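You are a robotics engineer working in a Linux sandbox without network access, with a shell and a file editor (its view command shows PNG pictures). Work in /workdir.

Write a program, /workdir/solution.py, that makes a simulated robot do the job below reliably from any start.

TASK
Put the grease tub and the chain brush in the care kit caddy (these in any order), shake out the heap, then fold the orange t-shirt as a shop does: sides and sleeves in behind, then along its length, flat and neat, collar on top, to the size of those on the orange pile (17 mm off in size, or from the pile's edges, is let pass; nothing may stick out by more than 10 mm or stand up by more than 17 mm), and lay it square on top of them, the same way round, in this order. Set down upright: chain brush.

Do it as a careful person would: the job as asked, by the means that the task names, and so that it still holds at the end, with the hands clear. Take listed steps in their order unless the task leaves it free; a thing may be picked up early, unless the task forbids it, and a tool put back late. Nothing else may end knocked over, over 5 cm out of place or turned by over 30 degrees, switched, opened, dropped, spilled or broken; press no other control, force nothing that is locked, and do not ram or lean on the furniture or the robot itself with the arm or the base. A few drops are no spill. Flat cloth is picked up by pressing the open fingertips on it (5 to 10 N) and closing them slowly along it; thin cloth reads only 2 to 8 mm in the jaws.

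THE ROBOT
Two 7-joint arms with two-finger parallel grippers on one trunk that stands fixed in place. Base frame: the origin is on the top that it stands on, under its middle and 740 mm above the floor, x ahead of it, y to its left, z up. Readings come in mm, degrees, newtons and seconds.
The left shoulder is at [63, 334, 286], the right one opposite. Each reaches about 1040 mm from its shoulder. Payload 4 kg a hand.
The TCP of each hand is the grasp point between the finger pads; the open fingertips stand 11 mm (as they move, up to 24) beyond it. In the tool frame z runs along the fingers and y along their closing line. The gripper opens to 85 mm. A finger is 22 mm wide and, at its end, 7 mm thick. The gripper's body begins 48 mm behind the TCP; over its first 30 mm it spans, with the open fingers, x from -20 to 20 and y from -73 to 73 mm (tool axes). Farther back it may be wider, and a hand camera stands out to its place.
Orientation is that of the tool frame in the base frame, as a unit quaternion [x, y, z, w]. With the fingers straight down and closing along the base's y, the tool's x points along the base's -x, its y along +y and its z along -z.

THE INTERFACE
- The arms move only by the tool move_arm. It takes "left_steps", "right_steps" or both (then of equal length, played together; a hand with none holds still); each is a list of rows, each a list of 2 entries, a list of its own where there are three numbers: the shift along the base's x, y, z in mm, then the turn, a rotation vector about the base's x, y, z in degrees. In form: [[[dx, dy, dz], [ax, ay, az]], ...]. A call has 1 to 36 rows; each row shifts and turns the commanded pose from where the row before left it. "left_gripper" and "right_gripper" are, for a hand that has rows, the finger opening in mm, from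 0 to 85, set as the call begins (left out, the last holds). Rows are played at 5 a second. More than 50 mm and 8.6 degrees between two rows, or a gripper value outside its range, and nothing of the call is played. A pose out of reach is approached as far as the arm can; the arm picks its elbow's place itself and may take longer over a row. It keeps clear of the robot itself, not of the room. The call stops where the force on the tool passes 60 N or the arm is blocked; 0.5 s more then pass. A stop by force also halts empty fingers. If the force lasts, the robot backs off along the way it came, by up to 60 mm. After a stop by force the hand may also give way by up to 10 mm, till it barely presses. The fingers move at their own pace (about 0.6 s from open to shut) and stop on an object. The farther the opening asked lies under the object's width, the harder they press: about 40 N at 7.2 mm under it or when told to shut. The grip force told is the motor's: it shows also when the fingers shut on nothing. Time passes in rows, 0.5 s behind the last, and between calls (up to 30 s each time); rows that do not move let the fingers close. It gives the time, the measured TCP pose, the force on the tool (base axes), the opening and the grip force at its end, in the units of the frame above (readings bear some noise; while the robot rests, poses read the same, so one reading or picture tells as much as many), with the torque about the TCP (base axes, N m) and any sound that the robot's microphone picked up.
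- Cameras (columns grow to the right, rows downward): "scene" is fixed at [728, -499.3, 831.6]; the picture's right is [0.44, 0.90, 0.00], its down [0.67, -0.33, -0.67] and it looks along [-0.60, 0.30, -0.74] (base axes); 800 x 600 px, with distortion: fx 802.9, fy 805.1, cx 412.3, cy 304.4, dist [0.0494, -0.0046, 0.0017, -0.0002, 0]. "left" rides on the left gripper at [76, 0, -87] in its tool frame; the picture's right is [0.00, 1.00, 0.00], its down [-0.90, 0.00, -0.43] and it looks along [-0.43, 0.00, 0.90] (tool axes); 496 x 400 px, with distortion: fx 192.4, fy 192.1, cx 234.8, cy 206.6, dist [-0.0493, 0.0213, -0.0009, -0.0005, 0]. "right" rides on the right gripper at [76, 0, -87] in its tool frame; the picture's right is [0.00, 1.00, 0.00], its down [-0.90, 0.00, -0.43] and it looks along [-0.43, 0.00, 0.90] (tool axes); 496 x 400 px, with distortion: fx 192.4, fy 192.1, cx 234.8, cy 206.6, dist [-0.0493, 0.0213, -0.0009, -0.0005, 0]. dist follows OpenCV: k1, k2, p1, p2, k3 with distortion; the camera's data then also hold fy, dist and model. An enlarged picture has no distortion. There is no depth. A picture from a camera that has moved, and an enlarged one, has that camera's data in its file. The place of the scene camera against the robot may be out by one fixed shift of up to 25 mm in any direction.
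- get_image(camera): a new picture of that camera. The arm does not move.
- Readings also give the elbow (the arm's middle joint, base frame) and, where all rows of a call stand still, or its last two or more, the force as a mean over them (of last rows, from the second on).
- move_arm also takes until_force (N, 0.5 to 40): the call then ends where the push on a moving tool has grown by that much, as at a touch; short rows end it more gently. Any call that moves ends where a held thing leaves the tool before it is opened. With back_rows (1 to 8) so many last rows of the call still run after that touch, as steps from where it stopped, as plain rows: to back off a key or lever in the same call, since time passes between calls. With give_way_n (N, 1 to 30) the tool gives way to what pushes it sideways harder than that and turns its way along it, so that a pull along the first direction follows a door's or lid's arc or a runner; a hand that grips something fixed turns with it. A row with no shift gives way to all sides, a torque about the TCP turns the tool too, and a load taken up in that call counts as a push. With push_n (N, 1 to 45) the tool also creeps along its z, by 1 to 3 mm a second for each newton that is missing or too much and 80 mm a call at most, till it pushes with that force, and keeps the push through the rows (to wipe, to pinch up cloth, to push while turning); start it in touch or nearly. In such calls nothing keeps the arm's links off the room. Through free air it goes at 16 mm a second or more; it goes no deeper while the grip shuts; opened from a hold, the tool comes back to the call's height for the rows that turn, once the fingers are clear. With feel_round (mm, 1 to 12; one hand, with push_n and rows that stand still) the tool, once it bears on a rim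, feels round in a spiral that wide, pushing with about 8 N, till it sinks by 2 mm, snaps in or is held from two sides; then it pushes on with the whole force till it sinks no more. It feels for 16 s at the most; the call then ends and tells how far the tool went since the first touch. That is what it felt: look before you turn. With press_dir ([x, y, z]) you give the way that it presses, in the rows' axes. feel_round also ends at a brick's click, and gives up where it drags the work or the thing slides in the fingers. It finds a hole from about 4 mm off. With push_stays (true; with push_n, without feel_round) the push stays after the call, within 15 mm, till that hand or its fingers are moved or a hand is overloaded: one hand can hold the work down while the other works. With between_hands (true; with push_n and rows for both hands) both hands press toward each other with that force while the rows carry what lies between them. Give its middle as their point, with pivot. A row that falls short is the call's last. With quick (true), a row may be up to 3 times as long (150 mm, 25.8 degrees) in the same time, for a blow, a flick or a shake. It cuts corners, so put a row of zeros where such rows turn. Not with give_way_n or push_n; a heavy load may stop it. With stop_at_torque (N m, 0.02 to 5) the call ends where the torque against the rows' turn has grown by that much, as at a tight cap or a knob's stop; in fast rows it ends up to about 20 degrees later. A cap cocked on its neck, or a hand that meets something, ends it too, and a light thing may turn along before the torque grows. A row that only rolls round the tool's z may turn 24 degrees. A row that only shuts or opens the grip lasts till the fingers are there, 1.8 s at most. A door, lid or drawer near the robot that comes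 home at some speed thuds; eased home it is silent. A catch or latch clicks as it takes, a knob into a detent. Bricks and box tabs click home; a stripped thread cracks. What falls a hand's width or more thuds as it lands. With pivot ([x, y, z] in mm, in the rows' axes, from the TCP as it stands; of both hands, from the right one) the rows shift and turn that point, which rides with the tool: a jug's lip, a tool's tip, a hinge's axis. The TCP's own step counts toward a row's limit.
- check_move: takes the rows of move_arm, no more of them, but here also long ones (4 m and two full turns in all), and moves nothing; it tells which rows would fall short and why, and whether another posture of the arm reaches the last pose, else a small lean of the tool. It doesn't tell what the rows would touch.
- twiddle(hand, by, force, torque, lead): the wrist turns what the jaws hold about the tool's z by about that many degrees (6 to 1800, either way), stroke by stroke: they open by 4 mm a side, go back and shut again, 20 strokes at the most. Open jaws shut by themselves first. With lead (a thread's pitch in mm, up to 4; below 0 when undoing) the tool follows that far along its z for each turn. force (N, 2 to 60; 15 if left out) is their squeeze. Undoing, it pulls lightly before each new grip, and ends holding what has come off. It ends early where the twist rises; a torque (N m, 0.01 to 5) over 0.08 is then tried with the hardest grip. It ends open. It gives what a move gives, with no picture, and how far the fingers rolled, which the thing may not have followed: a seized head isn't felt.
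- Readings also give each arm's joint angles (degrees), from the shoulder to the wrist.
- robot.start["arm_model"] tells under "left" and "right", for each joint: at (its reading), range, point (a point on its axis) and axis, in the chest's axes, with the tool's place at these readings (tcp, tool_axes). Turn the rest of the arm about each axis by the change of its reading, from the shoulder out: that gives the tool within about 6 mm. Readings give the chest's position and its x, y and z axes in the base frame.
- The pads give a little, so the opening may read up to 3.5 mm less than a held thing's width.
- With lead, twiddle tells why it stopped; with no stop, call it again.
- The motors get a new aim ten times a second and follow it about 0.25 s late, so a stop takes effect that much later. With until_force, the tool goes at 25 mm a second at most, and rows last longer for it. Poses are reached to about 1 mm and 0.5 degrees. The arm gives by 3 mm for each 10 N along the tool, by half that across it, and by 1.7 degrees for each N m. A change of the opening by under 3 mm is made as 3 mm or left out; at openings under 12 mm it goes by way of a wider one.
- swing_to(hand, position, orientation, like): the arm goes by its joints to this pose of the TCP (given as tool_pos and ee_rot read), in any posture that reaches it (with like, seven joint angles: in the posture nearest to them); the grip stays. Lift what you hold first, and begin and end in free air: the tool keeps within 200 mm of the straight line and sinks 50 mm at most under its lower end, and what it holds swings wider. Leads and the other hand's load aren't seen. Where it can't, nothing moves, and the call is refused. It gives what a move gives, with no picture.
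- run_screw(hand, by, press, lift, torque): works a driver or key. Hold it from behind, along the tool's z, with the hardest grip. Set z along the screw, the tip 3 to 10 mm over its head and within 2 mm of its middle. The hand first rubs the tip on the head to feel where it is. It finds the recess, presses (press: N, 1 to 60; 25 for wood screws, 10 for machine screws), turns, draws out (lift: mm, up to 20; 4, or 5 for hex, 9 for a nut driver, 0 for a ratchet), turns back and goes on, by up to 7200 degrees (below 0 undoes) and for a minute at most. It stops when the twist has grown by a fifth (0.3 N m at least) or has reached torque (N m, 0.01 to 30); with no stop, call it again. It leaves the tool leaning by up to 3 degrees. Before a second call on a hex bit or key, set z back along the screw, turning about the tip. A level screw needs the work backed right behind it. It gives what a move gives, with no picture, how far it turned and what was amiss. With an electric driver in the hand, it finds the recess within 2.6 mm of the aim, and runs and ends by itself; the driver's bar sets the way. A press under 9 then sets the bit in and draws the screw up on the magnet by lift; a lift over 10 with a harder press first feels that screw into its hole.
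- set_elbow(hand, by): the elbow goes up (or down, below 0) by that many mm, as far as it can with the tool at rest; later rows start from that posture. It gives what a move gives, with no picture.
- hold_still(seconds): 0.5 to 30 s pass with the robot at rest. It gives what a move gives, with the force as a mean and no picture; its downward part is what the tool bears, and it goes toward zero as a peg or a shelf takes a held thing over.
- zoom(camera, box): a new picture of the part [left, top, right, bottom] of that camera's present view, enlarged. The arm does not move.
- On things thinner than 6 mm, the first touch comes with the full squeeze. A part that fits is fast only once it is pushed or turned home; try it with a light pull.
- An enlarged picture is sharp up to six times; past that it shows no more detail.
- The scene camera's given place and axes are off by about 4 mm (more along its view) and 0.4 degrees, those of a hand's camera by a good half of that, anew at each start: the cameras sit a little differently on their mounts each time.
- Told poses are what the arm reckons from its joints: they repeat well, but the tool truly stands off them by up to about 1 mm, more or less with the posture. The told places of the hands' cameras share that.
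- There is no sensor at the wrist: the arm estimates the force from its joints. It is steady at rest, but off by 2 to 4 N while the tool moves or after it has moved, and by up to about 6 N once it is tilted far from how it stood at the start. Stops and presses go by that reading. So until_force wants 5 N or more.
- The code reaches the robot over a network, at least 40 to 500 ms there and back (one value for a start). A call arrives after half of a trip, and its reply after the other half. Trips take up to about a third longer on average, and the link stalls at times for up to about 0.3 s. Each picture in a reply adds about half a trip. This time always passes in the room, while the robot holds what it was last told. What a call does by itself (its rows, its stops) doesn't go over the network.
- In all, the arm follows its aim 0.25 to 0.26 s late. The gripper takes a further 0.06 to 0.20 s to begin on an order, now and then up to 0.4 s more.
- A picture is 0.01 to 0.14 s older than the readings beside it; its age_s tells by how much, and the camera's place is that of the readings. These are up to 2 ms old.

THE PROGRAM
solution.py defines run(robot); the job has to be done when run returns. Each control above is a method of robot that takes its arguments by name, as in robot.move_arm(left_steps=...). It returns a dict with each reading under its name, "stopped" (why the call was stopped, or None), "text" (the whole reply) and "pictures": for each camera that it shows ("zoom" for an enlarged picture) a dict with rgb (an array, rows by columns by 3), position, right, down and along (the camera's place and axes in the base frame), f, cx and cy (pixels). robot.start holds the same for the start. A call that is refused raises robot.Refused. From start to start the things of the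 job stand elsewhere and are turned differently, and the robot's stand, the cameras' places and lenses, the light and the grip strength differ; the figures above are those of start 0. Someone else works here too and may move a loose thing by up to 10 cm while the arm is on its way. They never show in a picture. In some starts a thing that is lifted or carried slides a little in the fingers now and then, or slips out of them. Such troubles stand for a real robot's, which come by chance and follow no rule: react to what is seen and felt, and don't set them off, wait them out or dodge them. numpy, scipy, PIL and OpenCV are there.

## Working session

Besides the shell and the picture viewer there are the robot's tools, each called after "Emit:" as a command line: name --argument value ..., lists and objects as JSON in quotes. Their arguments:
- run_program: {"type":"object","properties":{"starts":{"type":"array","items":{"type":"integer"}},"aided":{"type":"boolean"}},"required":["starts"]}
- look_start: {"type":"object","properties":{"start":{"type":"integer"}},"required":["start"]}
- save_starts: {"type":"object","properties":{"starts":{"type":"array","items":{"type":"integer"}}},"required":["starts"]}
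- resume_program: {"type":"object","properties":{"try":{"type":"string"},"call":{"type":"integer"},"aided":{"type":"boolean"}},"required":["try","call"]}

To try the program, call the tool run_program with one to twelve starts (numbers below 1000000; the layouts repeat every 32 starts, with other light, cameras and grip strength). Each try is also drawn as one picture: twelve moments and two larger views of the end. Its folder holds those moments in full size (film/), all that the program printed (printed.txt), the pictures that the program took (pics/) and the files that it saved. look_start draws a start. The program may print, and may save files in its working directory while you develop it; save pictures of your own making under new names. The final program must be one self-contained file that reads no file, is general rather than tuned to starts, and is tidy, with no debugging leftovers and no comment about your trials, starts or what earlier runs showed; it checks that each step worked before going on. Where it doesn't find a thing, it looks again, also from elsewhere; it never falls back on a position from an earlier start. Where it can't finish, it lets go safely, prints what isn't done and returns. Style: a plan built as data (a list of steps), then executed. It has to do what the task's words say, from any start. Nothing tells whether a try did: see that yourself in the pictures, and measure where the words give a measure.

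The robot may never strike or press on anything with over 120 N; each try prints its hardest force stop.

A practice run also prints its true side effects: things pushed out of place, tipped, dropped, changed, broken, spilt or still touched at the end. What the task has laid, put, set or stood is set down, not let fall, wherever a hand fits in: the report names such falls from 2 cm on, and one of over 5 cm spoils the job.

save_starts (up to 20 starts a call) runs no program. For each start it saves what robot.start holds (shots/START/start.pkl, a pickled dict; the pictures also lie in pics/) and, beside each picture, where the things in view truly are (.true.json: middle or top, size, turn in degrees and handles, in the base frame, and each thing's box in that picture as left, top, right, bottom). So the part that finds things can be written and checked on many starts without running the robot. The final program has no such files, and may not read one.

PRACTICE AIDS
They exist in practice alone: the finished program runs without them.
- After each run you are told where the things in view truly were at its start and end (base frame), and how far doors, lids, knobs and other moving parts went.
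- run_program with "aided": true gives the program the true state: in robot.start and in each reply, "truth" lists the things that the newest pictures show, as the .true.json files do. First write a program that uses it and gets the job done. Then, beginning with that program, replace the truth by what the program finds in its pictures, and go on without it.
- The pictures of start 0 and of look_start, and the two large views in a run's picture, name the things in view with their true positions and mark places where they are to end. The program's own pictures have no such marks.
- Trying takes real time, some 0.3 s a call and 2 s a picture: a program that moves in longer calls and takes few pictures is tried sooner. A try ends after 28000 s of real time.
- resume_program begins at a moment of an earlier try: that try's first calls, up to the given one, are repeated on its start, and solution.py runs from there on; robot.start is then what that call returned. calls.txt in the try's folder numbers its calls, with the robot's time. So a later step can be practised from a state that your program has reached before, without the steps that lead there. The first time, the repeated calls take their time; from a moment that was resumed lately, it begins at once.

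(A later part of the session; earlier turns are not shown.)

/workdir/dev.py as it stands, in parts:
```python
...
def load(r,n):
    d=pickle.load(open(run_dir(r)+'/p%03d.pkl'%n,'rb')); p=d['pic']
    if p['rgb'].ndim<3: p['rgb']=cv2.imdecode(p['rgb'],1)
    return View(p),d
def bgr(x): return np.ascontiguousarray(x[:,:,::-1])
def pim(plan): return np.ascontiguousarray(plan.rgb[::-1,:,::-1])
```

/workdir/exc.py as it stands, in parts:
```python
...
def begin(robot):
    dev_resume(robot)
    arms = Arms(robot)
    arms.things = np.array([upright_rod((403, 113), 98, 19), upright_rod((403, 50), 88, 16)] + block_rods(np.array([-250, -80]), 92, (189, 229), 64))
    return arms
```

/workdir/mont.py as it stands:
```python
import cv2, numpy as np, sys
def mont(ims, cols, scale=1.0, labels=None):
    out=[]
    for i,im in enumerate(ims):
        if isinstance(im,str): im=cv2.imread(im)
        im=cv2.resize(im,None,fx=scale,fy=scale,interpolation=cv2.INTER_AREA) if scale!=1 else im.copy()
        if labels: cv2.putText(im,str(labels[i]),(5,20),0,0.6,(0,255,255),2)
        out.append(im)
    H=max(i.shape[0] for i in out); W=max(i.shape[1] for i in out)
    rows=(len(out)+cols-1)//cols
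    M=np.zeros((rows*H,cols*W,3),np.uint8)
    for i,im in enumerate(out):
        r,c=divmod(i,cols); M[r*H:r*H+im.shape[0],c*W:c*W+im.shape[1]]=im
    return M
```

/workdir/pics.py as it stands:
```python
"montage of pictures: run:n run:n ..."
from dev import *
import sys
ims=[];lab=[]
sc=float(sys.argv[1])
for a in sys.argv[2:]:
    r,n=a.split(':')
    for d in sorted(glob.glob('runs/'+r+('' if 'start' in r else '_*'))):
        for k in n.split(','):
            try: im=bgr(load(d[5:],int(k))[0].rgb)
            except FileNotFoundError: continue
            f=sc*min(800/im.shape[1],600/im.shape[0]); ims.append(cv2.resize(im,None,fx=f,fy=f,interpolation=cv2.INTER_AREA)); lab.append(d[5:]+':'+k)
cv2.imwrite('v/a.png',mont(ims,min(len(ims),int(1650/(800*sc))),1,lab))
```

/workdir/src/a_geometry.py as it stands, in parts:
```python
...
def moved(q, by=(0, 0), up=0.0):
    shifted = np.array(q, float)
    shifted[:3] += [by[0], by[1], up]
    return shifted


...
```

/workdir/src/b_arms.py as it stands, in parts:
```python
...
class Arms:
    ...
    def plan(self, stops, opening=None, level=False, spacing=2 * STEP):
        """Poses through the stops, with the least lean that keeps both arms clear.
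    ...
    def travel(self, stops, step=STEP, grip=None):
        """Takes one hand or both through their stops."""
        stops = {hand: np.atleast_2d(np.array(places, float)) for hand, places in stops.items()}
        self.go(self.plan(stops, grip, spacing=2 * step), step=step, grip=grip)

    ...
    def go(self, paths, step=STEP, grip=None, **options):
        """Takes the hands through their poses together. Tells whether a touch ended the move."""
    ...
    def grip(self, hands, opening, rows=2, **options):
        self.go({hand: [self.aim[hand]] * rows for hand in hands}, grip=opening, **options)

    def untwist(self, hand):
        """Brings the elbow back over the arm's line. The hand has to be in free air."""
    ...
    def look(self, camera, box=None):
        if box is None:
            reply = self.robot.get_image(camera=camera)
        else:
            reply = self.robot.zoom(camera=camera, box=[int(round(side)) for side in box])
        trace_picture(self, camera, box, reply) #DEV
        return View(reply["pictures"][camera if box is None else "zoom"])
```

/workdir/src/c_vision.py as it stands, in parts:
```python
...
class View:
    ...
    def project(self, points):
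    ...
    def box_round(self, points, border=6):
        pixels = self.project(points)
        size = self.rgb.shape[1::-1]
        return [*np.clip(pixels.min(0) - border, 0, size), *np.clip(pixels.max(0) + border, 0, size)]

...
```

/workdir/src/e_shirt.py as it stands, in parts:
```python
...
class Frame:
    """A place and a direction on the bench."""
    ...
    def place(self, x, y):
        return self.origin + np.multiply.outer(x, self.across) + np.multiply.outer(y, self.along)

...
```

```bash
cd /workdir && cat ex.py; cat build.sh
```

```text
def run(robot):
    arms = Arms(robot)
    bottle = dev_thing(robot, "care kit caddy")
    bottle = 403 if bottle is None else bottle[0] - 145
    variant = dev_variant(robot, 4)
    log("bottle", bottle, "variant", variant)
    arms.things = np.array([upright_rod((bottle, 113), 98, 19), upright_rod((bottle, 50), 88, 16)] + block_rods(np.array([-270 + 0.7 * (bottle - 403), 30]), 85, (189, 229), 64))
    arms.travel({"left": [[200, 300, 356, -90], [-50, 180, 306, -60]], "right": [[520, 20, 356, 0], [330, 100, 376, 90]]}, grip=40)
    arms.untwist("right")
    plan = arms.look("right").plan((-100, 0), (600, 450), 20, 2)
    centre = plan.grid[cloth_mask(plan)].mean(0)
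    arms.travel({"right": viewpoint(centre + [-20, 30], 360, 100)})
    top = close_look(arms, "right", centre - 180, centre + 180)
    mask = cloth_mask(top)
    tip, tip_out = cloth_tip(top, mask, toward(113), 3)
    fold, fold_out = cloth_tip(top, mask, toward(heading(tip - top.grid[mask].mean(0)) + 80))
    dev_draw("heap", top, mask, [tip, fold])
    unfold(arms, centre, tip - 11 * tip_out, tip_out, fold - 15 * fold_out, fold_out)
    plan = close_look(arms, "left", (0, 20), (330, 330))
    mask = cloth_mask(plan)
    tip, out = cloth_tip(plan, mask, (-0.2, -1), 1)
    dev_draw("apex", plan, mask, [tip, tip - 15 * out])
    sleeves(arms, tip - 14 * out, out, variant, bottle)
    plan = close_look(arms, "left", (-30, 200), (450, 450))
    mask = cloth_mask(plan)
    corners = {"left": cloth_tip(plan, mask, (-0.6, 1), 1), "right": cloth_tip(plan, mask, (0.6, 1), 1)}
    dev_draw("hem", plan, mask, [c[0] for c in corners.values()])
    hem(arms, corners, variant, bottle)
    frame = Frame((min(bottle - 40, 440), 135), -17)
    plan, mask = survey(arms, frame)
    frame, _ = fit_outline(plan, mask, SPREAD, frame)
    log("frame", frame.origin.round(), frame.angle)
    for side in (-1, 1):
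        fold_side(arms, frame, plan, mask, side)
        plan, mask = survey(arms, frame)


def unfold(arms, c, tip, tip_out, fold, fold_out):
    left_yaw = nearest_yaw("left", fold, heading(fold_out), 0)
    right_yaw = nearest_yaw("right", tip, heading(tip_out), 90)
    arms.travel({"right": [c[0] + 130, 250, 250, 100], "left": [*fold, 150, left_yaw]})
    pinch(arms, {"left": (*fold, left_yaw)})
    arms.travel({"left": [[*(fold + 10 * fold_out), 12, left_yaw]], "right": [*tip, 100, right_yaw]})
    pinch(arms, {"right": (*tip, right_yaw)}, 34)
    arms.travel({"right": [[*(tip + [10, -10]), 86, right_yaw], [c[0] + 110, 290, 236, 45], [390, 260, 476, 0], [390, 120, 476, 0]],
                 "left": [[*(fold + 10 * fold_out), 76, left_yaw], [max(c[0] - 150, 20), 250, 236, 0], [60, 260, 476, 0], [60, 120, 476, 0]]})
    arms.travel({"left": [[60, 150, 416, 0], [60, 380, 176, 0], [70, 385, 21, 0]], "right": [[390, 150, 416, 0], [390, 380, 176, 0], [380, 380, 116, 0]]}, step=40)
    arms.grip(["left"], 40)
    arms.travel({"left": [[65, 375, 126, 0], viewpoint((140, 150), 330, -60)]})


def sleeves(arms, spot, out, variant, bottle):
    yaw = nearest_yaw("left", spot, heading(out), 60)
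    arms.travel({"left": [*spot, 150, yaw]})
    pinch(arms, {"left": (*spot, yaw)})
    arms.travel({"left": [[*spot, 146, yaw], [-30, 290, 406, 0]], "right": [[400, 350, 226, 0], [440, 290, 406, 0]]})
    shake(arms, toward(90))
    ends = ([80, 160, 40, 0], [290, 160, 40, 0]) if variant in (1, 2) else ([-10, 195, 15, 0], [min(bottle, 410), 205, 15, 0])
    arms.travel({"left": [[-30, 355, 376, 0], [-30, 350, 345, 0], [-30, 290, 300, 0], [-30, 175, 186, 0], ends[0]],
                 "right": [[440, 355, 376, 0], [440, 350, 345, 0], [440, 290, 300, 0], [435, 185, 186, 0], ends[1]]}, step=40)
    arms.grip(HANDS, 40)
    arms.travel({"left": [moved(ends[0], up=120), viewpoint((200, 320), 380, -90)], "right": [moved(ends[1], up=140), [440, 150, 200, 100]]})


def hem(arms, corners, variant, bottle):
    along = unit(corners["right"][0] - corners["left"][0])
    spots = {hand: (*(corners[hand][0] + side * 12 * along - 1 * left_of(along)), heading(along) + yaw)
             for hand, side, yaw in (("left", 1, 0), ("right", -1, 180))}
    arms.travel({hand: [u, v, 130, yaw] for hand, (u, v, yaw) in spots.items()})
    arms.untwist("right")
    pinch(arms, spots, 32)
    width = 292
    mid = min(190, bottle - 215)
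    yaws = np.array([0, 180])
    arms.travel(in_turn(pair((mid, 340), 0, 285, 150, yaws), pair((mid, 300), 0, width, 480, yaws)))
    shake(arms, toward(90))
    if variant:
        low = 300 if variant == 1 else 350
        arms.travel(in_turn(pair((mid, 140), 0, width, 470, yaws), pair((mid, 150), 0, width, 410, yaws), pair((mid, 250), 0, width, low, yaws),
                            pair((mid, 360), 0, width, low + 10, yaws), pair((mid, 340), 0, width, 420, yaws), pair((mid, 280), 0, width, 480, yaws)), step=35)
    arms.look("scene")
    axis = -17
    a = toward(axis)
    end = np.array([np.interp(bottle, [353, 403, 503], [-42, -15, 60]), 243])
    turn = axis - 90
    s0 = 410
    arms.travel(in_turn(*[pair(c, t, width, 480, yaws + t) for c, t in
                          (((200, 230), -20), ((200, 230), -40), ((200, 220), -60), ((215, 210), -80), ((250, 190), -95))],
                        pair(end + (s0 - 60) * a, turn, width, 470, yaws + turn)))
    arms.travel(in_turn(pair(end + s0 * a, turn, width, 450, yaws + turn), pair(end + s0 * a, turn, width, 425, yaws + turn)), step=15)
    arms.look("scene")
    bow = left_of(a)
    arms.travel(in_turn(pair(end + (s0 - 110) * a, turn, width, 360, yaws + turn),
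                        pair(end + 140 * a + 15 * bow, turn, width, 225, yaws + turn),
                        pair(end + 30 * a + 10 * bow, turn, width, 80, yaws + turn),
                        pair(end - 12 * a, turn, width, 6, yaws + turn)), step=45)
    arms.grip(HANDS, 40)


def survey(arms, frame, y=-220, height=520):
    centre = frame.place(0, y)
    arms.travel({"left": [moved(arms.aim["left"][:4], up=110), moved(arms.aim["left"][:4], (30, 0), up=200), viewpoint(centre, height, -90)],
                 "right": [moved(arms.aim["right"][:4], up=110), moved(arms.aim["right"][:4], (30, 0), up=200), [430, -40, 260, 20]]}, grip=40)
    arms.untwist("left")
    arms.untwist("right")
    plan = close_look(arms, "left", (-170, -100), (500, 450), 6)
    return plan, cloth_mask(plan)


def turn_over(arms, targets, level, rise=0.85):
    starts = {hand: arms.aim[hand][:4].copy() for hand in targets}
    stops = {}
    for hand, (u, v, yaw) in targets.items():
        a, b = starts[hand], np.array([u, v, level, yaw])
        radius = norm(b[:2] - a[:2]) / 2
        stops[hand] = [moved(a + (b - a) * (1 - np.cos(t)) / 2, up=rise * radius * np.sin(t)) for t in np.linspace(0, np.pi, 7)[1:]]
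    arms.travel(stops, step=30)


def fold_side(arms, frame, plan, mask, side):
    own = frame.own(plan.grid[opened(mask, 3)]) * [side, 1]
    hem = np.percentile(own[(own[:, 0] > 120) & (own[:, 0] < 145), 1], 0.3)
    edge = own[abs(own[:, 1] - hem - 22) < 10, 0].max()
    upper = own[(own[:, 1] > -175)]
    score = upper @ [1, 0.15]
    tip = upper[score > score.max() - 3].mean(0)
    grips = {"left": (edge - 7, hem + 18), "right": (tip[0] - 7, tip[1])}
    log("grips", side, np.round(list(grips.values())).tolist())
    spots = {hand: (*frame.place(side * x, y), frame.angle) for hand, (x, y) in grips.items()}
    arms.travel({hand: [u, v, 150, yaw] for hand, (u, v, yaw) in spots.items()})
    pinch(arms, spots, 34)
    if tip[0] > 200 and tip[1] > -160:
        grips["right"] = (222, -146)
        arms.travel({"right": [*frame.place(side * 222, -146), 15, frame.angle]}, step=15)
    turn_over(arms, {hand: (*frame.place(side * (2 * 97 - x), y), frame.angle) for hand, (x, y) in grips.items()}, 10)
    arms.grip(HANDS, 30)
#!/bin/bash
cd /workdir; cat src/[a-y]_*.py src/z_dev.py "$@" > solution.py; python3 -c "import ast;ast.parse(open('solution.py').read())"; date
```

```bash
cd /workdir && python3 frs.py 022 15 "-150,150,-460,20" 1.25; cat ex2.py ex3.py exc.py; cat frs.py fr.py dev.py
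```

```text
def survey(arms, frame, y=-220):
    centre = frame.place(0, y)
    arms.travel({"left": [moved(arms.aim["left"][:4], up=90), viewpoint(centre, 520, -90)],
                 "right": [moved(arms.aim["right"][:4], up=130), [430, -40, 260, 20]]}, grip=40)
    plan = close_look(arms, "left", (-170, -100), (470, 450), 6)
    return plan, cloth_mask(plan)


def turn_over(arms, targets, level, rise=0.85):
    starts = {hand: arms.aim[hand][:4].copy() for hand in targets}
    stops = {}
    for hand, (u, v, yaw) in targets.items():
        a, b = starts[hand], np.array([u, v, level, yaw])
        radius = norm(b[:2] - a[:2]) / 2
        stops[hand] = [moved(a + (b - a) * (1 - np.cos(t)) / 2, up=rise * radius * np.sin(t)) for t in np.linspace(0, np.pi, 7)[1:]]
    arms.travel(stops, step=30)


def fold_side(arms, frame, plan, mask, side):
    own = frame.own(plan.grid[opened(mask, 3)]) * [side, 1]
    hem = np.percentile(own[(own[:, 0] > 120) & (own[:, 0] < 145), 1], 0.3)
    edge = own[abs(own[:, 1] - hem - 22) < 10, 0].max()
    upper = own[(own[:, 1] > -175)]
    score = upper @ [1, 0.15]
    tip = upper[score > score.max() - 3].mean(0)
    grips = {"left": (edge - 3, hem + 20), "right": (tip[0] - 6, tip[1])}
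    log("grips", side, grips)
    spots = {hand: (*frame.place(side * x, y), frame.angle) for hand, (x, y) in grips.items()}
    arms.travel({hand: [u, v, 150, yaw] for hand, (u, v, yaw) in spots.items()})
    log("pinch", pinch(arms, spots, 34))
    turn_over(arms, {hand: (*frame.place(side * (2 * 96 - x), y), frame.angle) for hand, (x, y) in grips.items()}, 14)
    arms.grip(HANDS, 30)


def run(robot):
    dev_resume(robot)
    arms = Arms(robot)
    arms.things = np.array([upright_rod((403, 113), 98, 19), upright_rod((403, 50), 88, 16)] + block_rods(np.array([-290, 0]), 85, (189, 229), 64))
    plan = close_look(arms, "left", (-170, -100), (470, 450), 6)
    mask = cloth_mask(plan)
    frame, _ = fit_outline(plan, mask, SPREAD, Frame((350, 145), -17))
    arms.travel({"left": [60, 150, 60, -100]})
    arms.look("left")
    arms.travel({"left": [60, 150, 160, -60]})
    for side in (1, -1):
        fold_side(arms, frame, plan, mask, side)
        plan, mask = survey(arms, frame)
    own = frame.own(plan.grid[opened(mask, 3)])
    grips = {}
    for hand, x in (("left", 68), ("right", -68)):
        grips[hand] = (x, own[abs(own[:, 0] - x) < 10, 1].min() + 5)
    yaws = {"left": frame.angle - 90, "right": frame.angle + 90}
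    yaws = {"left": frame.angle + 90, "right": frame.angle + 270}
    spots = {hand: (*frame.place(x, y), yaws[hand]) for hand, (x, y) in grips.items()}
    arms.travel({"left": [[60, 330, 250, -20], [*spots["left"][:2], 100, yaws["left"]]],
                 "right": [[250, 80, 250, 130], [*spots["right"][:2], 100, yaws["right"]]]})
    log("pinch", pinch(arms, spots, 38))
    turn_over(arms, {hand: (*frame.place(x, -2 * 236 - y), yaws[hand]) for hand, (x, y) in grips.items()}, 22, 0.7)
    arms.grip(HANDS, 30)
    arms.travel({"left": [moved(arms.aim["left"][:4], up=90), [*frame.place(100, -200), 250, 0]],
                 "right": [moved(arms.aim["right"][:4], up=130), [380, 0, 260, 120]]}, grip=40)
    plan, mask = survey(arms, frame, -120)
    arms.look("scene")


def run(robot):
    dev_resume(robot)
    arms = Arms(robot)
    pile = Frame((-250, -83), 92)
    arms.things = np.array([upright_rod((403, 113), 98, 19), upright_rod((403, 50), 88, 16)])
    arms.untwist("left")
    arms.untwist("right")
    frame = Frame((356, 142), -16.2)
    spot = frame.place(-3, -213)
    yaw = frame.angle - 90
    arms.travel({"left": [*spot, 120, yaw], "right": [470, 60, 200, -20]})
    log(pinch(arms, {"left": (*spot, yaw)}, 50, 2))
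    arms.travel({"left": [[*frame.place(-3, -190), 70, yaw], [*frame.place(-3, -130), 170, yaw], [*frame.place(-3, -100), 250, yaw], [*frame.place(-3, -130), 300, yaw]]}, step=30)
    arms.look("scene")
    arms.look("right")
    end_yaw = pile.angle - 270
    arms.travel({"left": [[100, 220, 320, -115], [-50, 170, 320, -140], [-170, 80, 320, -170], [*pile.place(0, 118), 310, end_yaw]]}, step=30)
    arms.grip(["left"], 0, rows=4)
    arms.look("scene")
    path = [(118, 275), (105, 258), (50, 225), (-10, 180), (-60, 130), (-92, 90), (-102, 68)]
    arms.travel({"left": [[*pile.place(0, y), z, end_yaw] for y, z in path[:3]]}, step=15)
    arms.look("scene")
    arms.travel({"left": [[*pile.place(0, y), z, end_yaw] for y, z in path[3:]]}, step=20)
    arms.look("scene")
    arms.grip(["left"], 50)
    arms.travel({"left": [moved(arms.aim["left"][:4], up=80), viewpoint(pile.origin, 420, -120)]})
    close_look(arms, "left", pile.origin - 170, pile.origin + 170, 75)
    scene = arms.look("scene")
    arms.look("scene", scene.box_round([[*(pile.origin + [a, b]), z] for a in (-150, 150) for b in (-150, 150) for z in (0, 100)]))


def survey(arms, frame, y=-220, height=520):
    centre = frame.place(0, y)
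    arms.travel({"left": [moved(arms.aim["left"][:4], up=90), viewpoint(centre, height, -90)],
                 "right": [moved(arms.aim["right"][:4], up=130), [430, -40, 260, 20]]}, grip=40)
    plan = close_look(arms, "left", (-170, -100), (470, 450), 6)
    return plan, cloth_mask(plan)


def begin(robot):
    dev_resume(robot)
    arms = Arms(robot)
    arms.things = np.array([upright_rod((403, 113), 98, 19), upright_rod((403, 50), 88, 16)] + block_rods(np.array([-250, -80]), 92, (189, 229), 64))
    return arms
"plans of all starts of a run in the frame logged as 'frame': frs.py RUN n,n x0,x1,y0,y1 scale"
from dev import *
import sys,re
x0,x1,y0,y1=eval(sys.argv[3]); sc=float(sys.argv[4]); ims=[];lab=[]
for n in sys.argv[2].split(','):
  for r in sorted(glob.glob('runs/%s_*'%sys.argv[1])):
    n,*z=str(n).split(':'); z=float(z[0]) if z else 6
    m=re.search(r'frame \[\s*(\S+)\s+(\S+?)\s*\] (\S+)',open(r+'/log.txt').read())
    try: v,d=load(r[5:],int(n))
    except FileNotFoundError: continue
    if not m: continue
    F=Frame((float(m[1]),float(m[2])),float(m[3]))
    X,Y=np.meshgrid(np.arange(x0,x1,sc),np.arange(y1,y0,-sc)); P=F.place(X,Y)
    px=v.project(np.dstack([P,np.full_like(X,z)])).astype(np.float32); im=bgr(cv2.remap(v.rgb,px[...,0],px[...,1],cv2.INTER_LINEAR))
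    for x in (-94,94): im[::4,int((x-x0)/sc)]=(255,255,0)
    for y in (0,-229,-437):
        if y0<y<=y1: im[int((y1-y)/sc),::4]=(255,255,0)
    ims.append(im); lab.append(r.split('start')[1])
cv2.imwrite('v/a.png',mont(ims,min(len(ims),max(1,int(1700/ims[0].shape[1]))),1,lab))
"plans in a frame: fr.py 'u,v,angle' 'x0,x1,y0,y1' scale run:n[:z] ..."
from dev import *
import sys
u,v_,ang=eval(sys.argv[1]); x0,x1,y0,y1=eval(sys.argv[2]); sc=float(sys.argv[3]); F=Frame((u,v_),ang); ims=[];lab=[]
for a in sys.argv[4:]:
    r,n,*z=a.split(':'); v,d=load(r,int(n)); z=float(z[0]) if z else 6
    X,Y=np.meshgrid(np.arange(x0,x1,sc),np.arange(y1,y0,-sc)); P=F.place(X,Y)
    px=v.project(np.dstack([P,np.full_like(X,z)])).astype(np.float32); im=bgr(cv2.remap(v.rgb,px[...,0],px[...,1],cv2.INTER_LINEAR))
    for x in range(-300,301,50):
        if x0<=x<x1: c=int((x-x0)/sc); im[::5,c]=(255,255,0); cv2.putText(im,str(x),(c+2,im.shape[0]-4),0,0.35,(255,255,0),1)
    for y in range(-500,301,50):
        if y0<y<=y1: c=int((y1-y)/sc); im[c,::5]=(255,255,0); cv2.putText(im,str(y),(0,c-2),0,0.35,(255,255,0),1)
    for t in d['truth'] or []:
        if t['name']=='orange t-shirt':
            for c in t['own_corners']+[t['neck']]:
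                o=F.own((BENCH.T@c)[:2]); cv2.circle(im,(int((o[0]-x0)/sc),int((y1-o[1])/sc)),3,(0,255,0),-1)
    ims.append(im); lab.append(a)
cv2.imwrite('v/a.png',mont(ims,min(len(ims),max(1,int(1700/ims[0].shape[1]))),1,lab))
import glob
for _f in sorted(glob.glob('/workdir/src/[a-y]_*.py'))+['/workdir/src/z_dev.py']: exec(compile(open(_f).read(),_f,'exec'))
from mont import mont
def run_dir(r): return sorted(glob.glob('/workdir/runs/'+r+'*'))[0] if '_' not in r else '/workdir/runs/'+r
def load(r,n):
    d=pickle.load(open(run_dir(r)+'/p%03d.pkl'%n,'rb')); p=d['pic']
    if p['rgb'].ndim<3: p['rgb']=cv2.imdecode(p['rgb'],1)
    return View(p),d
def bgr(x): return np.ascontiguousarray(x[:,:,::-1])
def pim(plan): return np.ascontiguousarray(plan.rgb[::-1,:,::-1])
```

View /workdir/v/a.png

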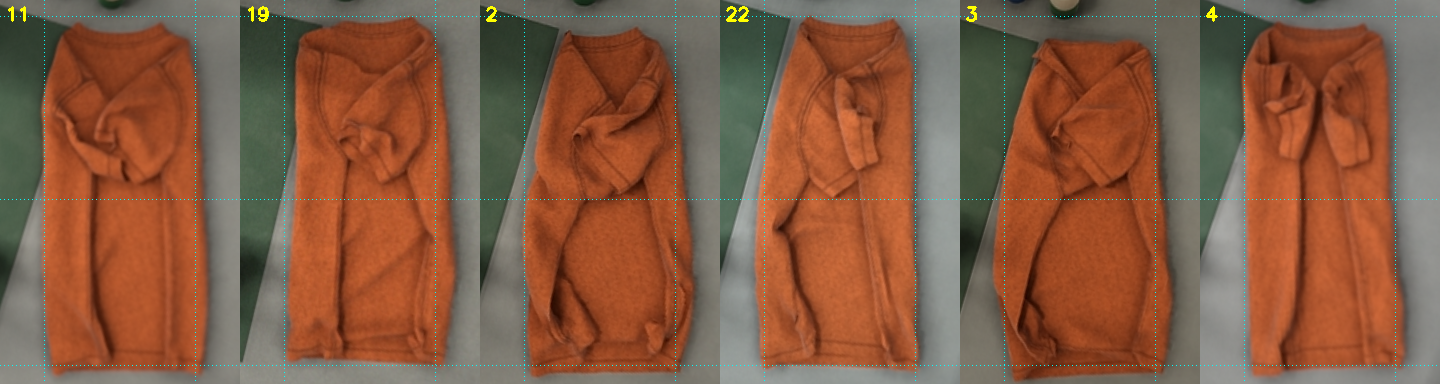

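```bash
cd /workdir && ls runs/020_start4 runs/019_start4 && python3 -c "
from dev import *
v,d=load('020_start4',9)
for t in d['truth']: 
    if 'shirt' in t['name']: print(t)
"; grep -n "pic" runs/019_start4/log.txt | tail; cat runs/020_start4/log.txt | tail -22; grep -n "pic\|frame\|grips" runs/022_start11/log.txt | tail -12
```

```text
runs/019_start4:
calls.txt
film
film.png
log.txt
p001.pkl
p002.pkl
p003.pkl
p004.pkl
p005.pkl
p006.pkl
p007.pkl
p008.pkl
p009.pkl
p010.pkl
pics
printed.txt
solution.py

runs/020_start4:
calls.txt
film
film.png
log.txt
p001.pkl
p002.pkl
p003.pkl
p004.pkl
p005.pkl
p006.pkl
p007.pkl
p008.pkl
p009.pkl
pics
printed.txt
solution.py
{'name': 'orange t-shirt', 'centre': [-244.0, 96.0, 80.0], 'corners': [[-105.0, 140.0, 62.0], [-171.0, 223.0, 66.0], [-352.0, 100.0, 73.0], [-260.0, -23.0, 83.0]], 'top_z': 106.0, 'own_corners': [[-222.0, 206.0, 66.0], [-161.0, 116.0, 75.0], [-200.0, 58.0, 81.0], [-282.0, 116.0, 82.0]], 'lies_open': 0.25, 'neck': [-142.0, 179.0, 64.0]}
{'name': 'folded orange t-shirt', 'centre': [-235.0, 118.0, 52.0], 'size': [189.0, 229.0, 21.0], 'yaw': -43.0, 'tilt': 0, 'foot_top_z': [42.0, 62.0]}
{'name': 'folded orange t-shirt', 'centre': [-226.0, 128.0, 31.0], 'size': [189.0, 229.0, 21.0], 'yaw': -42.0, 'tilt': 0, 'foot_top_z': [18.0, 43.0]}
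{'name': 'folded orange t-shirt', 'centre': [-233.0, 125.0, 10.0], 'size': [189.0, 229.0, 21.0], 'yaw': -45.0, 'tilt': 0, 'foot_top_z': [-2.0, 22.0]}
1:#1 pic 1 left  [[-98, 110, 12], [-18, 411, 13], [263, 337, 8], [182, 37, 3], [348, 148, 8]] open 0.91 top 32.0
2:#2 pic 2 left zoom [[-98, 110, 12], [-18, 411, 13], [263, 337, 8], [182, 37, 3], [348, 148, 8]] open 0.91 top 32.0
4:#4 pic 3 left  [[-98, 110, 12], [-18, 411, 13], [263, 337, 8], [182, 37, 3], [348, 148, 8]] open 0.91 top 32.0
20:#12 pic 4 left  [[-104, 129, 12], [-42, 330, 17], [240, 228, 16], [181, 40, 3], [349, 153, 2]] open 0.7 top 41.0
21:#13 pic 5 left zoom [[-104, 129, 12], [-42, 330, 17], [240, 228, 16], [181, 40, 3], [349, 153, 2]] open 0.7 top 41.0
36:#20 pic 6 left  [[-75, 229, 14], [-42, 313, 17], [238, 214, 16], [201, 137, 16], [343, 132, 2]] open 0.51 top 33.0
37:#21 pic 7 left zoom [[-75, 229, 14], [-42, 313, 17], [238, 214, 16], [201, 137, 16], [343, 132, 2]] open 0.51 top 33.0
53:#29 pic 8 left  [[327, 104, 15], [351, 198, 17], [226, 226, 14], [194, 146, 15], [332, 146, 2]] open 0.26 top 46.0
54:#30 pic 9 left zoom [[327, 104, 15], [351, 198, 17], [226, 226, 14], [194, 146, 15], [332, 146, 2]] open 0.26 top 46.0
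55:#31 pic 10 scene  [[327, 104, 15], [351, 198, 17], [226, 226, 14], [194, 146, 15], [332, 146, 2]] open 0.26 top 46.0
#2 untwist right [-81. -24. -52. 120. -20.  77.  12.] [ -2. -12.  -0. 121.  -0.  70. -24.] 190.4 [ 0.   0.3 -0.2 -0.2  0.2  0.3] time_s: 190.4
#3 l  8 r180 t192.7 [150, 198, 120, -106, 0, 0] e1.0 F [0, 0, 0] gap 40.5  sw0 q7 92 
#3 r  8 r180 t192.7 [470, 60, 200, -20, 0, 0] e0.4 F [0, 0, 1] gap 40.5  sw-1 q7 -72 
#4 l  5 r  6 t194.5 [153, 198, 5, -106, 1, 0] e4.5 F [1, -1, 8] gap 51.1  sw1 q7 90 
#5 l  2 r 37 t200.3 [154, 197, 8, -106, 1, 0] e7.0 F [1, -3, 16] gap 8.0  sw1 q7 91 
True
#6 l 14 r 20 t203.8 [231, 176, 300, -106, 0, 0] e0.7 F [0, 1, 0] gap 7.2  sw1 q7 92 
#7 pic 1 scene  [[239, 113, 93], [264, 220, 120], [243, 221, 227], [220, 148, 240], [231, 204, 89]] open 0.09 top 324.0
#8 pic 2 right  [[263, 113, 95], [273, 215, 120], [247, 221, 227], [224, 145, 240], [239, 199, 89]] open 0.09 top 324.0
#9 l 22 r 27 t209.3 [-254, 35, 310, -178, 0, 0] e0.5 F [1, -2, 0] gap 7.2  sw-22 q7 95 
#10 l  4 r  5 t210.7 [-254, 35, 310, -178, 0, 0] e0.7 F [0, -2, 0] gap 7.2  sw-22 q7 95 
#11 pic 3 scene  [[-301, 4, 99], [-201, 23, 127], [-204, 39, 234], [-283, 38, 247], [-228, 54, 98]] open 0.09 top 334.0
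#12 l 12 r 16 t213.9 [-252, -33, 224, -178, 0, 0] e0.5 F [0, 0, -1] gap 7.2  sw17 q7 59 
#13 pic 4 scene  [[-301, -7, 65], [-194, -5, 67], [-198, -20, 150], [-282, -26, 161], [-222, 47, 29]] open 0.13 top 249.0
#14 l 14 r 21 t217.6 [-246, -184, 71, -178, 5, -18] e3.6 F [1, 3, 8] gap 7.2  sw19 q7 18 
#15 pic 5 scene  [[-305, -21, 72], [-199, -39, 81], [-185, -107, 79], [-280, -126, 81], [-230, 15, 65]] open 0.23 top 112.0
#16 l  2 r 16 t220.6 [-246, -184, 74, -178, 5, -18] e6.1 F [2, -1, 1] gap 50.7  sw19 q7 19 
#17 l 11 r  7 t223.8 [-229, -47, 307, -120, 0, 0] e1.8 F [0, 0, 0] gap 50.4  sw5 q7 18 
#18 pic 6 left  [[-303, -11, 66], [-196, -32, 75], [-182, -100, 81], [-281, -117, 82], [-227, 26, 64]] open 0.25 top 106.0
#19 pic 7 left zoom [[-303, -11, 66], [-196, -32, 75], [-182, -100, 81], [-281, -117, 82], [-227, 26, 64]] open 0.25 top 106.0
#20 pic 8 scene  [[-303, -11, 66], [-196, -32, 75], [-182, -100, 81], [-281, -117, 82], [-227, 26, 64]] open 0.25 top 106.0
#21 pic 9 scene zoom [[-303, -11, 66], [-196, -32, 75], [-182, -100, 81], [-281, -117, 82], [-227, 26, 64]] open 0.25 top 106.0
38:#27 pic 7 left zoom [[351, 356, 2], [33, 354, 4], [-23, 191, 7], [409, 214, 6], [195, 136, 2]] open 0.5 top 40.0
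49:#33 pic 8 scene  [[349, 301, 479], [33, 301, 477], [5, 291, 123], [347, 313, 123], [187, 291, 49]] open 0.16 top 488.0
54:#36 pic 9 scene  [[330, -30, 425], [421, 270, 425], [454, 303, 70], [359, -31, 69], [387, 126, 2]] open 0.13 top 434.0
62:#41 pic 10 left  [[-70, 98, 16], [18, 393, 4], [349, 363, 20], [206, -58, 6], [374, 131, 2]] open 0.95 top 26.0
63:#42 pic 11 left zoom [[-70, 98, 16], [18, 393, 4], [349, 363, 20], [206, -58, 6], [374, 131, 2]] open 0.95 top 26.0
64:frame [378. 134.] -16.979797987800847
65:grips -1 [[156.0, -412.0], [221.0, -119.0]]
80:#51 pic 12 left  [[-44, 219, 15], [6, 382, 4], [334, 371, 16], [233, 182, 21], [362, 124, 2]] open 0.75 top 41.0
81:#52 pic 13 left zoom [[-44, 219, 15], [6, 382, 4], [334, 371, 16], [233, 182, 21], [362, 124, 2]] open 0.75 top 41.0
82:grips 1 [[133.0, -412.0], [215.0, -117.0]]
98:#62 pic 14 left  [[-43, 241, 15], [-25, 320, 15], [228, 151, 27], [223, 192, 10], [361, 136, 2]] open 0.57 top 34.0
99:#63 pic 15 left zoom [[-43, 241, 15], [-25, 320, 15], [228, 151, 27], [223, 192, 10], [361, 136, 2]] open 0.57 top 34.0
```

```bash
cd /workdir && cat > ex5.py <<'EOF'


def run(robot):
    arms = begin(robot)
    frame = Frame((356, 142), -16.2)
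    arms.untwist("left"); arms.untwist("right")
    def side_view():
        q = np.array([*frame.place(-230, -115), 60, frame.angle - 90, *(40 * frame.across)])
        arms.look("right")
        scene = arms.look("scene")
        arms.look("scene", scene.box_round([[*frame.place(a, b), z] for a in (-110, 110) for b in (-250, 10) for z in (0, 50)]))
    yaw = frame.angle - 90
    arms.travel({"left": [*frame.place(0, -300), 200, yaw], "right": [470, 60, 200, -20]})
    side_view()
    for x, y in ((-50, -215), (50, -215), (-50, -150), (50, -150), (-50, -90), (50, -90)):
        arms.travel({"left": [*frame.place(x, y), 70, frame.angle]}, grip=60)
        arms.go({"left": [moved(arms.aim["left"], up=-30), moved(arms.aim["left"], up=-72)]}, step=[46, 10])
        arms.grip(["left"], 60, rows=4)
        arms.travel({"left": [*frame.place(x, y), 110, frame.angle]})
        arms.look("left")
    arms.travel({"left": [*frame.place(0, -300), 200, yaw]})
    side_view()
EOF
./build.sh exc.py ex5.py
```

```text
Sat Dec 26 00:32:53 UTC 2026
```

Emit:
resume_program --try "019_start4" --call 78 --aided true

```text
start 4: the program crashed; ended at 215 s after 20 calls; force stops 0; side effects: none; picture: runs/023_start4/film.png
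truly, at the start (base frame, mm): grease tub middle [284.0, -301.0, 19.0], turned -38.0 degrees; care kit caddy top [304.0, -471.0, 4.0], turned -45.0 degrees; chain brush middle [210.0, -347.0, 18.0], turned -47.0 degrees; orange t-shirt middle [338.0, 0.0, 22.0], its own corners (two of the hem, then the upper outer ends) [[293.0, 32.0, 3.0], [346.0, 0.0, 2.0], [302.0, -59.0, 1.0], [416.0, 96.0, 2.0]], the middle of its top edge [392.0, -21.0, 2.0], 22% lying open; care kit caddy middle [334.0, -441.0, 11.0], turned -45.0 degrees; wash bottle middle [364.0, -206.0, 49.0], turned -45.0 degrees; yellow polishing cloth middle [517.0, -226.0, 16.0], its own corners [[541.0, -240.0, 1.0], [475.0, -301.0, 1.0], [583.0, -285.0, 48.0], [618.0, -148.0, 1.0]], 27% lying open; oil bottle middle [320.0, -250.0, 44.0], turned -45.0 degrees
truly, at the end (base frame, mm): grease tub middle [284.0, -301.0, 19.0], turned -38.0 degrees; care kit caddy top [304.0, -471.0, 4.0], turned -45.0 degrees; chain brush middle [210.0, -347.0, 18.0], turned -47.0 degrees; orange t-shirt middle [281.0, -33.0, 13.0], its own corners (two of the hem, then the upper outer ends) [[299.0, -158.0, 14.0], [388.0, -106.0, 16.0], [318.0, 1.0, 14.0], [239.0, -34.0, 15.0]], the middle of its top edge [338.0, -131.0, 2.0], 27% lying open; oil bottle middle [320.0, -250.0, 44.0], turned -45.0 degrees; wash bottle middle [364.0, -206.0, 49.0], turned -45.0 degrees; care kit caddy middle [334.0, -441.0, 11.0], turned -45.0 degrees; yellow polishing cloth middle [517.0, -226.0, 16.0], its own corners [[541.0, -240.0, 1.0], [475.0, -301.0, 1.0], [583.0, -285.0, 48.0], [618.0, -148.0, 1.0]], 27% lying open; bottle cap middle [177.0, -392.0, 10.0], turned -45.0 degrees; bottle cap middle [144.0, -426.0, 10.0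], turned -45.0 degrees
Traceback (most recent call last):
  File "solution.py", line 720, in run
    arms.travel({"left": [*frame.place(x, y), 110, frame.angle]})
    ~~~~~~~~~~~^^^^^^^^^^^^^^^^^^^^^^^^^^^^^^^^^^^^^^^^^^^^^^^^^^
  File "solution.py", line 298, in travel
    self.go(self.plan(stops, grip, spacing=2 * step), step=step, grip=grip)
    ~~~~~~~^^^^^^^^^^^^^^^^^^^^^^^^^^^^^^^^^^^^^^^^^^^^^^^^^^^^^^^^^^^^^^^^
  File "solution.py", line 343, in go
    raise Trouble(reply["stopped"] or "a pose was out of reach")
<run_path>.Trouble: stopped in row 4 (left hand): the held thing left the tool; the commanded pose is now the measured one
```

```bash
cd /workdir; cat runs/023*/log.txt; python3 pics.py 0.8 023:3,12
```

```text
#1 untwist left [ 26.  28. -74.  69.  45. 106.  48.] [68. 14.  1. 70. 18. 94. 70.] 186.0 [ 0.5  0.2  0.5  0.1 -0.2  0.1] time_s: 186.0
#2 untwist right [-81. -24. -52. 120. -20.  77.  12.] [ -2. -12.  -0. 121.  -0.  70. -24.] 190.4 [ 0.   0.3 -0.2 -0.2  0.2  0.3] time_s: 190.4
#3 l  6 r  8 t193.0 [68, 226, 200, -106, 0, 0] e0.7 F [0, -1, 1] gap 40.5  sw0 q7 96 
#3 r  6 r  8 t193.0 [470, 59, 200, -20, -1, 0] e1.1 F [-1, 0, -1] gap 40.5  sw-1 q7 -72 
#4 pic 1 right  [[327, 104, 15], [351, 198, 17], [226, 226, 14], [194, 146, 15], [332, 146, 2]] open 0.26 top 46.0
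#5 pic 2 scene  [[327, 104, 15], [351, 198, 17], [226, 226, 14], [194, 146, 15], [332, 146, 2]] open 0.26 top 46.0
#6 pic 3 scene zoom [[327, 104, 15], [351, 198, 17], [226, 226, 14], [194, 146, 15], [332, 146, 2]] open 0.26 top 46.0
#7 l 12 r  2 t196.7 [136, 154, 70, -16, 0, 0] e0.5 F [-2, -1, 1] gap 60.4  sw-4 q7 3 
#8 l  6 r  6 t198.5 [136, 153, 2, -16, 0, 0] e3.7 F [1, -1, 8] gap 61.2  sw-2 q7 6 
#9 l  4 r  7 t199.9 [136, 153, 2, -16, 0, 0] e3.8 F [1, -1, 8] gap 61.2  sw-2 q7 6 
#10 l  4 r  5 t201.4 [136, 154, 111, -16, 0, 0] e1.3 F [0, -1, -2] gap 60.4  sw-4 q7 2 
#11 pic 4 left  [[325, 102, 14], [350, 199, 17], [226, 226, 14], [194, 146, 15], [332, 146, 2]] open 0.27 top 46.0
#12 l  4 r  1 t203.0 [163, 250, 69, -16, 0, 0] e1.2 F [0, 0, -1] gap 60.4  sw-4 q7 21 
#13 l  6 r  5 t204.8 [164, 249, 2, -16, 0, 0] e4.2 F [-2, -1, 8] gap 61.2  sw-3 q7 25 
#14 l  4 r  9 t206.3 [164, 249, 2, -16, 0, 0] e4.2 F [-2, -1, 8] gap 61.2  sw-3 q7 25 
#15 l  4 r  5 t207.7 [163, 250, 111, -16, 0, 0] e1.0 F [0, -1, 0] gap 60.4  sw-4 q7 19 
#16 pic 5 left  [[325, 103, 14], [349, 199, 16], [226, 226, 14], [194, 146, 15], [332, 146, 2]] open 0.26 top 46.0
#17 l  4 r  1 t209.5 [199, 136, 70, -16, 0, 0] e1.3 F [0, -1, 0] gap 60.4  sw-5 q7 5 
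#18 l  6 r 12 t212.3 [198, 136, 3, -16, 0, 0] e4.6 F [-2, 1, 11] gap 61.2  sw-4 q7 7 
#19 l  4 r  8 t213.7 [198, 136, 3, -16, 0, 0] e4.6 F [-2, 1, 11] gap 61.2  sw-4 q7 7 
   > stopped in row 4 (left hand): the held thing left the tool; the commanded pose is now the measured one
#20 l  4 r  5 t215.0 [197, 135, 84, -16, 0, 0] e26.3 F [1, 1, 0] gap 60.4  sw-5 q7 5 
```

View /workdir/v/a.png

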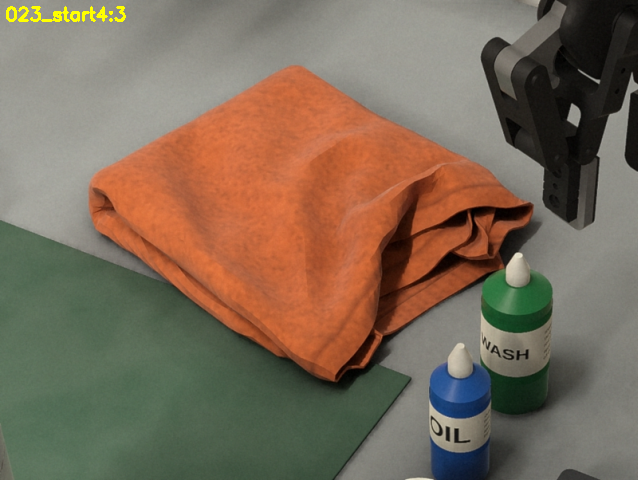

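```bash
cd /workdir && python3 fr.py "378,134,-17" "-260,260,-460,30" 0.95 022_start11:11 022_start11:13 022_start11:15; sed -n 60,100p runs/022_start11/log.txt | cut -c1-170
```

```text
#39 r 20 r 12 t104.8 [430, -38, 259, 20, 0, 0] e2.4 F [-1, -1, 1] gap 40.0  sw-3 q7 -27 
#40 untwist left [72.  4. 23. 80. -2. 96. 86.] [57.  4.  6. 79. -0. 96. 84.] 107.0 [-0.4  0.7 -1.9 -0.2  0.3  0. ] time_s: 107.0
#41 pic 10 left  [[-70, 98, 16], [18, 393, 4], [349, 363, 20], [206, -58, 6], [374, 131, 2]] open 0.95 top 26.0
#42 pic 11 left zoom [[-70, 98, 16], [18, 393, 4], [349, 363, 20], [206, -58, 6], [374, 131, 2]] open 0.95 top 26.0
frame [378. 134.] -16.979797987800847
grips -1 [[156.0, -412.0], [221.0, -119.0]]
#43 l 12 r  4 t111.9 [-61, 105, 151, -17, 0, 0] e0.5 F [1, 0, 0] gap 39.5  sw0 q7 -34 
#43 r 12 r  4 t111.9 [200, -42, 150, -17, -2, -3] e0.5 F [1, 0, 1] gap 40.0  sw7 q7 -114 
#44 l  8 r  6 t114.7 [-61, 106, 4, -17, -21, -12] e1.9 F [2, 2, 6] gap 35.6  sw20 q7 -9 
#44 r  8 r  6 t114.7 [201, -42, 7, -17, 16, -8] e4.4 F [-1, 2, 13] gap 34.8  sw-5 q7 -174 
#45 l  2 r 12 t116.9 [-62, 104, 6, -17, -21, -12] e3.3 F [2, 0, 13] gap 2.3  sw21 q7 -8 
#45 r  2 r 12 t116.9 [201, -42, 7, -17, 16, -9] e4.4 F [0, 2, 13] gap 2.1  sw-5 q7 -174 
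#46 r  2 r  5 t118.0 [175, -36, 16, -17, 11, -6] e1.5 F [2, 0, 0] gap 2.1  sw-4 q7 -167 
#47 l 18 r 25 t122.5 [-28, 219, 10, -17, -17, 5] e1.3 F [0, 0, 1] gap 2.3  sw8 q7 -15 
#47 r 18 r 25 t122.5 [248, 203, 9, -17, 0, 0] e1.8 F [-1, -1, 2] gap 2.1  sw-2 q7 -115 
#48 l  2 r  8 t124.0 [-28, 218, 10, -17, -17, 5] e1.1 F [1, 1, 0] gap 30.4  sw8 q7 -16 
#48 r  2 r  8 t124.0 [248, 203, 10, -17, 0, 0] e1.6 F [-1, -1, 2] gap 29.9  sw-2 q7 -115 
#49 l 20 r 11 t128.9 [166, 233, 409, -90, 0, 0] e1.6 F [0, -1, -2] gap 40.3  sw2 q7 82 
#49 r 20 r 11 t128.9 [430, -41, 261, 20, 0, 0] e1.1 F [-1, 2, 2] gap 40.0  sw-5 q7 -29 
#50 untwist right [ 19. -12.  16. 121.   3.  71. -29.] [ -1. -11.  -0. 121.   0.  70. -24.] 130.7 [ 0.6 -0.4  0.1  0.   0.   0. ] time_s: 130.7
#51 pic 12 left  [[-44, 219, 15], [6, 382, 4], [334, 371, 16], [233, 182, 21], [362, 124, 2]] open 0.75 top 41.0
#52 pic 13 left zoom [[-44, 219, 15], [6, 382, 4], [334, 371, 16], [233, 182, 21], [362, 124, 2]] open 0.75 top 41.0
grips 1 [[133.0, -412.0], [215.0, -117.0]]
#53 l 11 r  3 t134.5 [23, 382, 150, -17, 0, 13] e0.4 F [0, -1, 2] gap 40.3  sw0 q7 11 
#53 r 11 r  3 t134.5 [328, 374, 150, -17, 0, 8] e0.6 F [0, -2, 1] gap 40.0  sw-7 q7 -106 
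#54 l  7 r  6 t136.8 [22, 381, 5, -17, -9, 9] e3.3 F [-1, -1, 12] gap 34.8  sw-1 q7 0 
#54 r  7 r  6 t136.8 [329, 375, 3, -17, -2, 4] e2.9 F [0, -1, 6] gap 34.3  sw-8 q7 -106 
#55 l  2 r 10 t138.3 [24, 381, 5, -17, -9, 9] e3.3 F [-1, 0, 10] gap 2.3  sw-1 q7 0 
#55 r  2 r 10 t138.3 [329, 374, 3, -17, -2, 4] e3.1 F [0, -1, 7] gap 2.1  sw-8 q7 -106 
#56 r  4 r 11 t140.0 [304, 389, 16, -17, 0, 13] e0.9 F [0, -1, 0] gap 2.1  sw-5 q7 -110 
#57 l 18 r 28 t144.5 [2, 312, 12, -17, -13, 0] e1.5 F [1, 0, 2] gap 2.3  sw6 q7 7 
#57 r 18 r 28 t144.5 [231, 150, 11, -17, 0, 0] e1.1 F [0, 0, 3] gap 2.1  sw-3 q7 -122 
#58 l  2 r 10 t146.0 [2, 312, 11, -17, -13, 0] e1.1 F [1, -1, 1] gap 30.4  sw6 q7 6 
#58 r  2 r 10 t146.0 [230, 150, 10, -17, 0, 0] e0.3 F [0, 0, 2] gap 29.9  sw-3 q7 -122 
#59 l 17 r 10 t150.4 [168, 232, 410, -90, 0, 0] e0.8 F [1, -1, 0] gap 40.3  sw6 q7 78 
#59 r 17 r 10 t150.4 [430, -41, 260, 20, 0, 0] e0.6 F [0, 1, 1] gap 40.0  sw-5 q7 -28 
#60 untwist left [ 28.   8. -29.  75.   4.  97.  79.] [51.  7. -0. 76.  0. 97. 83.] 152.7 [ 0.8 -0.3  0.2  0.   0.   0. ] time_s: 152.7
#61 untwist right [ 18. -12.  15. 121.   3.  70. -28.] [ -1. -11.   0. 121.  -0.  70. -23.] 154.5 [ 0.1 -0.   0.3  0.2 -0.3  0.3] time_s: 154.5
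#62 pic 14 left  [[-43, 241, 15], [-25, 320, 15], [228, 151, 27], [223, 192, 10], [361, 136, 2]] open 0.57 top 34.0
#63 pic 15 left zoom [[-43, 241, 15], [-25, 320, 15], [228, 151, 27], [223, 192, 10], [361, 136, 2]] open 0.57 top 34.0
```

View /workdir/v/a.png

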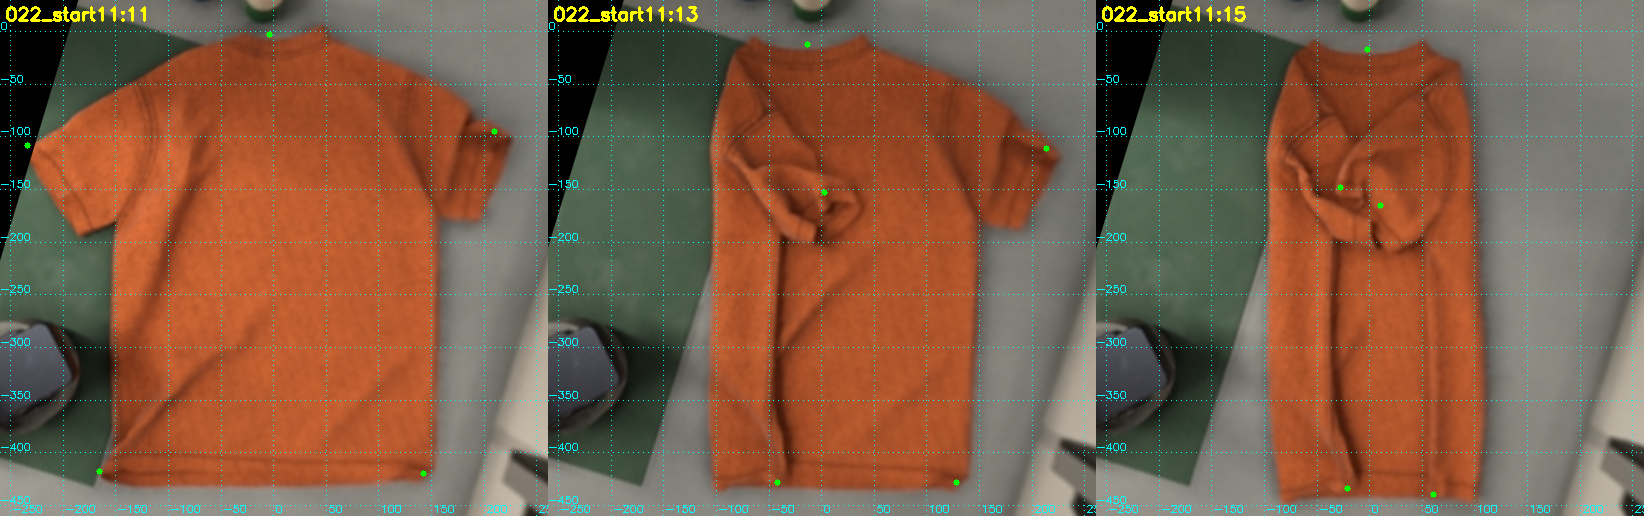

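```bash
cd /workdir && python3 - <<'EOF'
from dev import *
ims=[]
def crop(r,n,c,h,s):
    v,d=load(r,n); p=v.project(np.array(c,float)); x,y=p.astype(int)
    im=bgr(v.rgb)[max(y-h,0):y+h,max(x-h,0):x+h]; return cv2.resize(im,(s,s),interpolation=cv2.INTER_CUBIC)
ims.append(crop('020_start4',1,(231,176,200),150,420))
v,d=load('020_start4',2); ims.append(cv2.resize(bgr(v.rgb),(520,420))[:,50:470])
ims.append(crop('020_start4',3,(-254,35,200),110,420))
ims.append(crop('020_start4',4,(-254,-30,130),110,420))
ims.append(crop('020_start4',5,(-254,-80,90),110,420))
v,d=load('020_start4',7); ims.append(cv2.resize(pim(v.plan((-400,-230),(-100,70),75,0.7)),(420,420)))
v,d=load('020_start4',9); ims.append(cv2.resize(bgr(v.rgb),(420,420)))
v,d=load('019_start4',9); ims.append(cv2.resize(pim(v.plan((100,20),(400,320),15,0.7)),(420,420)))
cv2.imwrite('v/a.png',mont(ims,4,1,['']*8))
EOF
```

```text
(no output)
```

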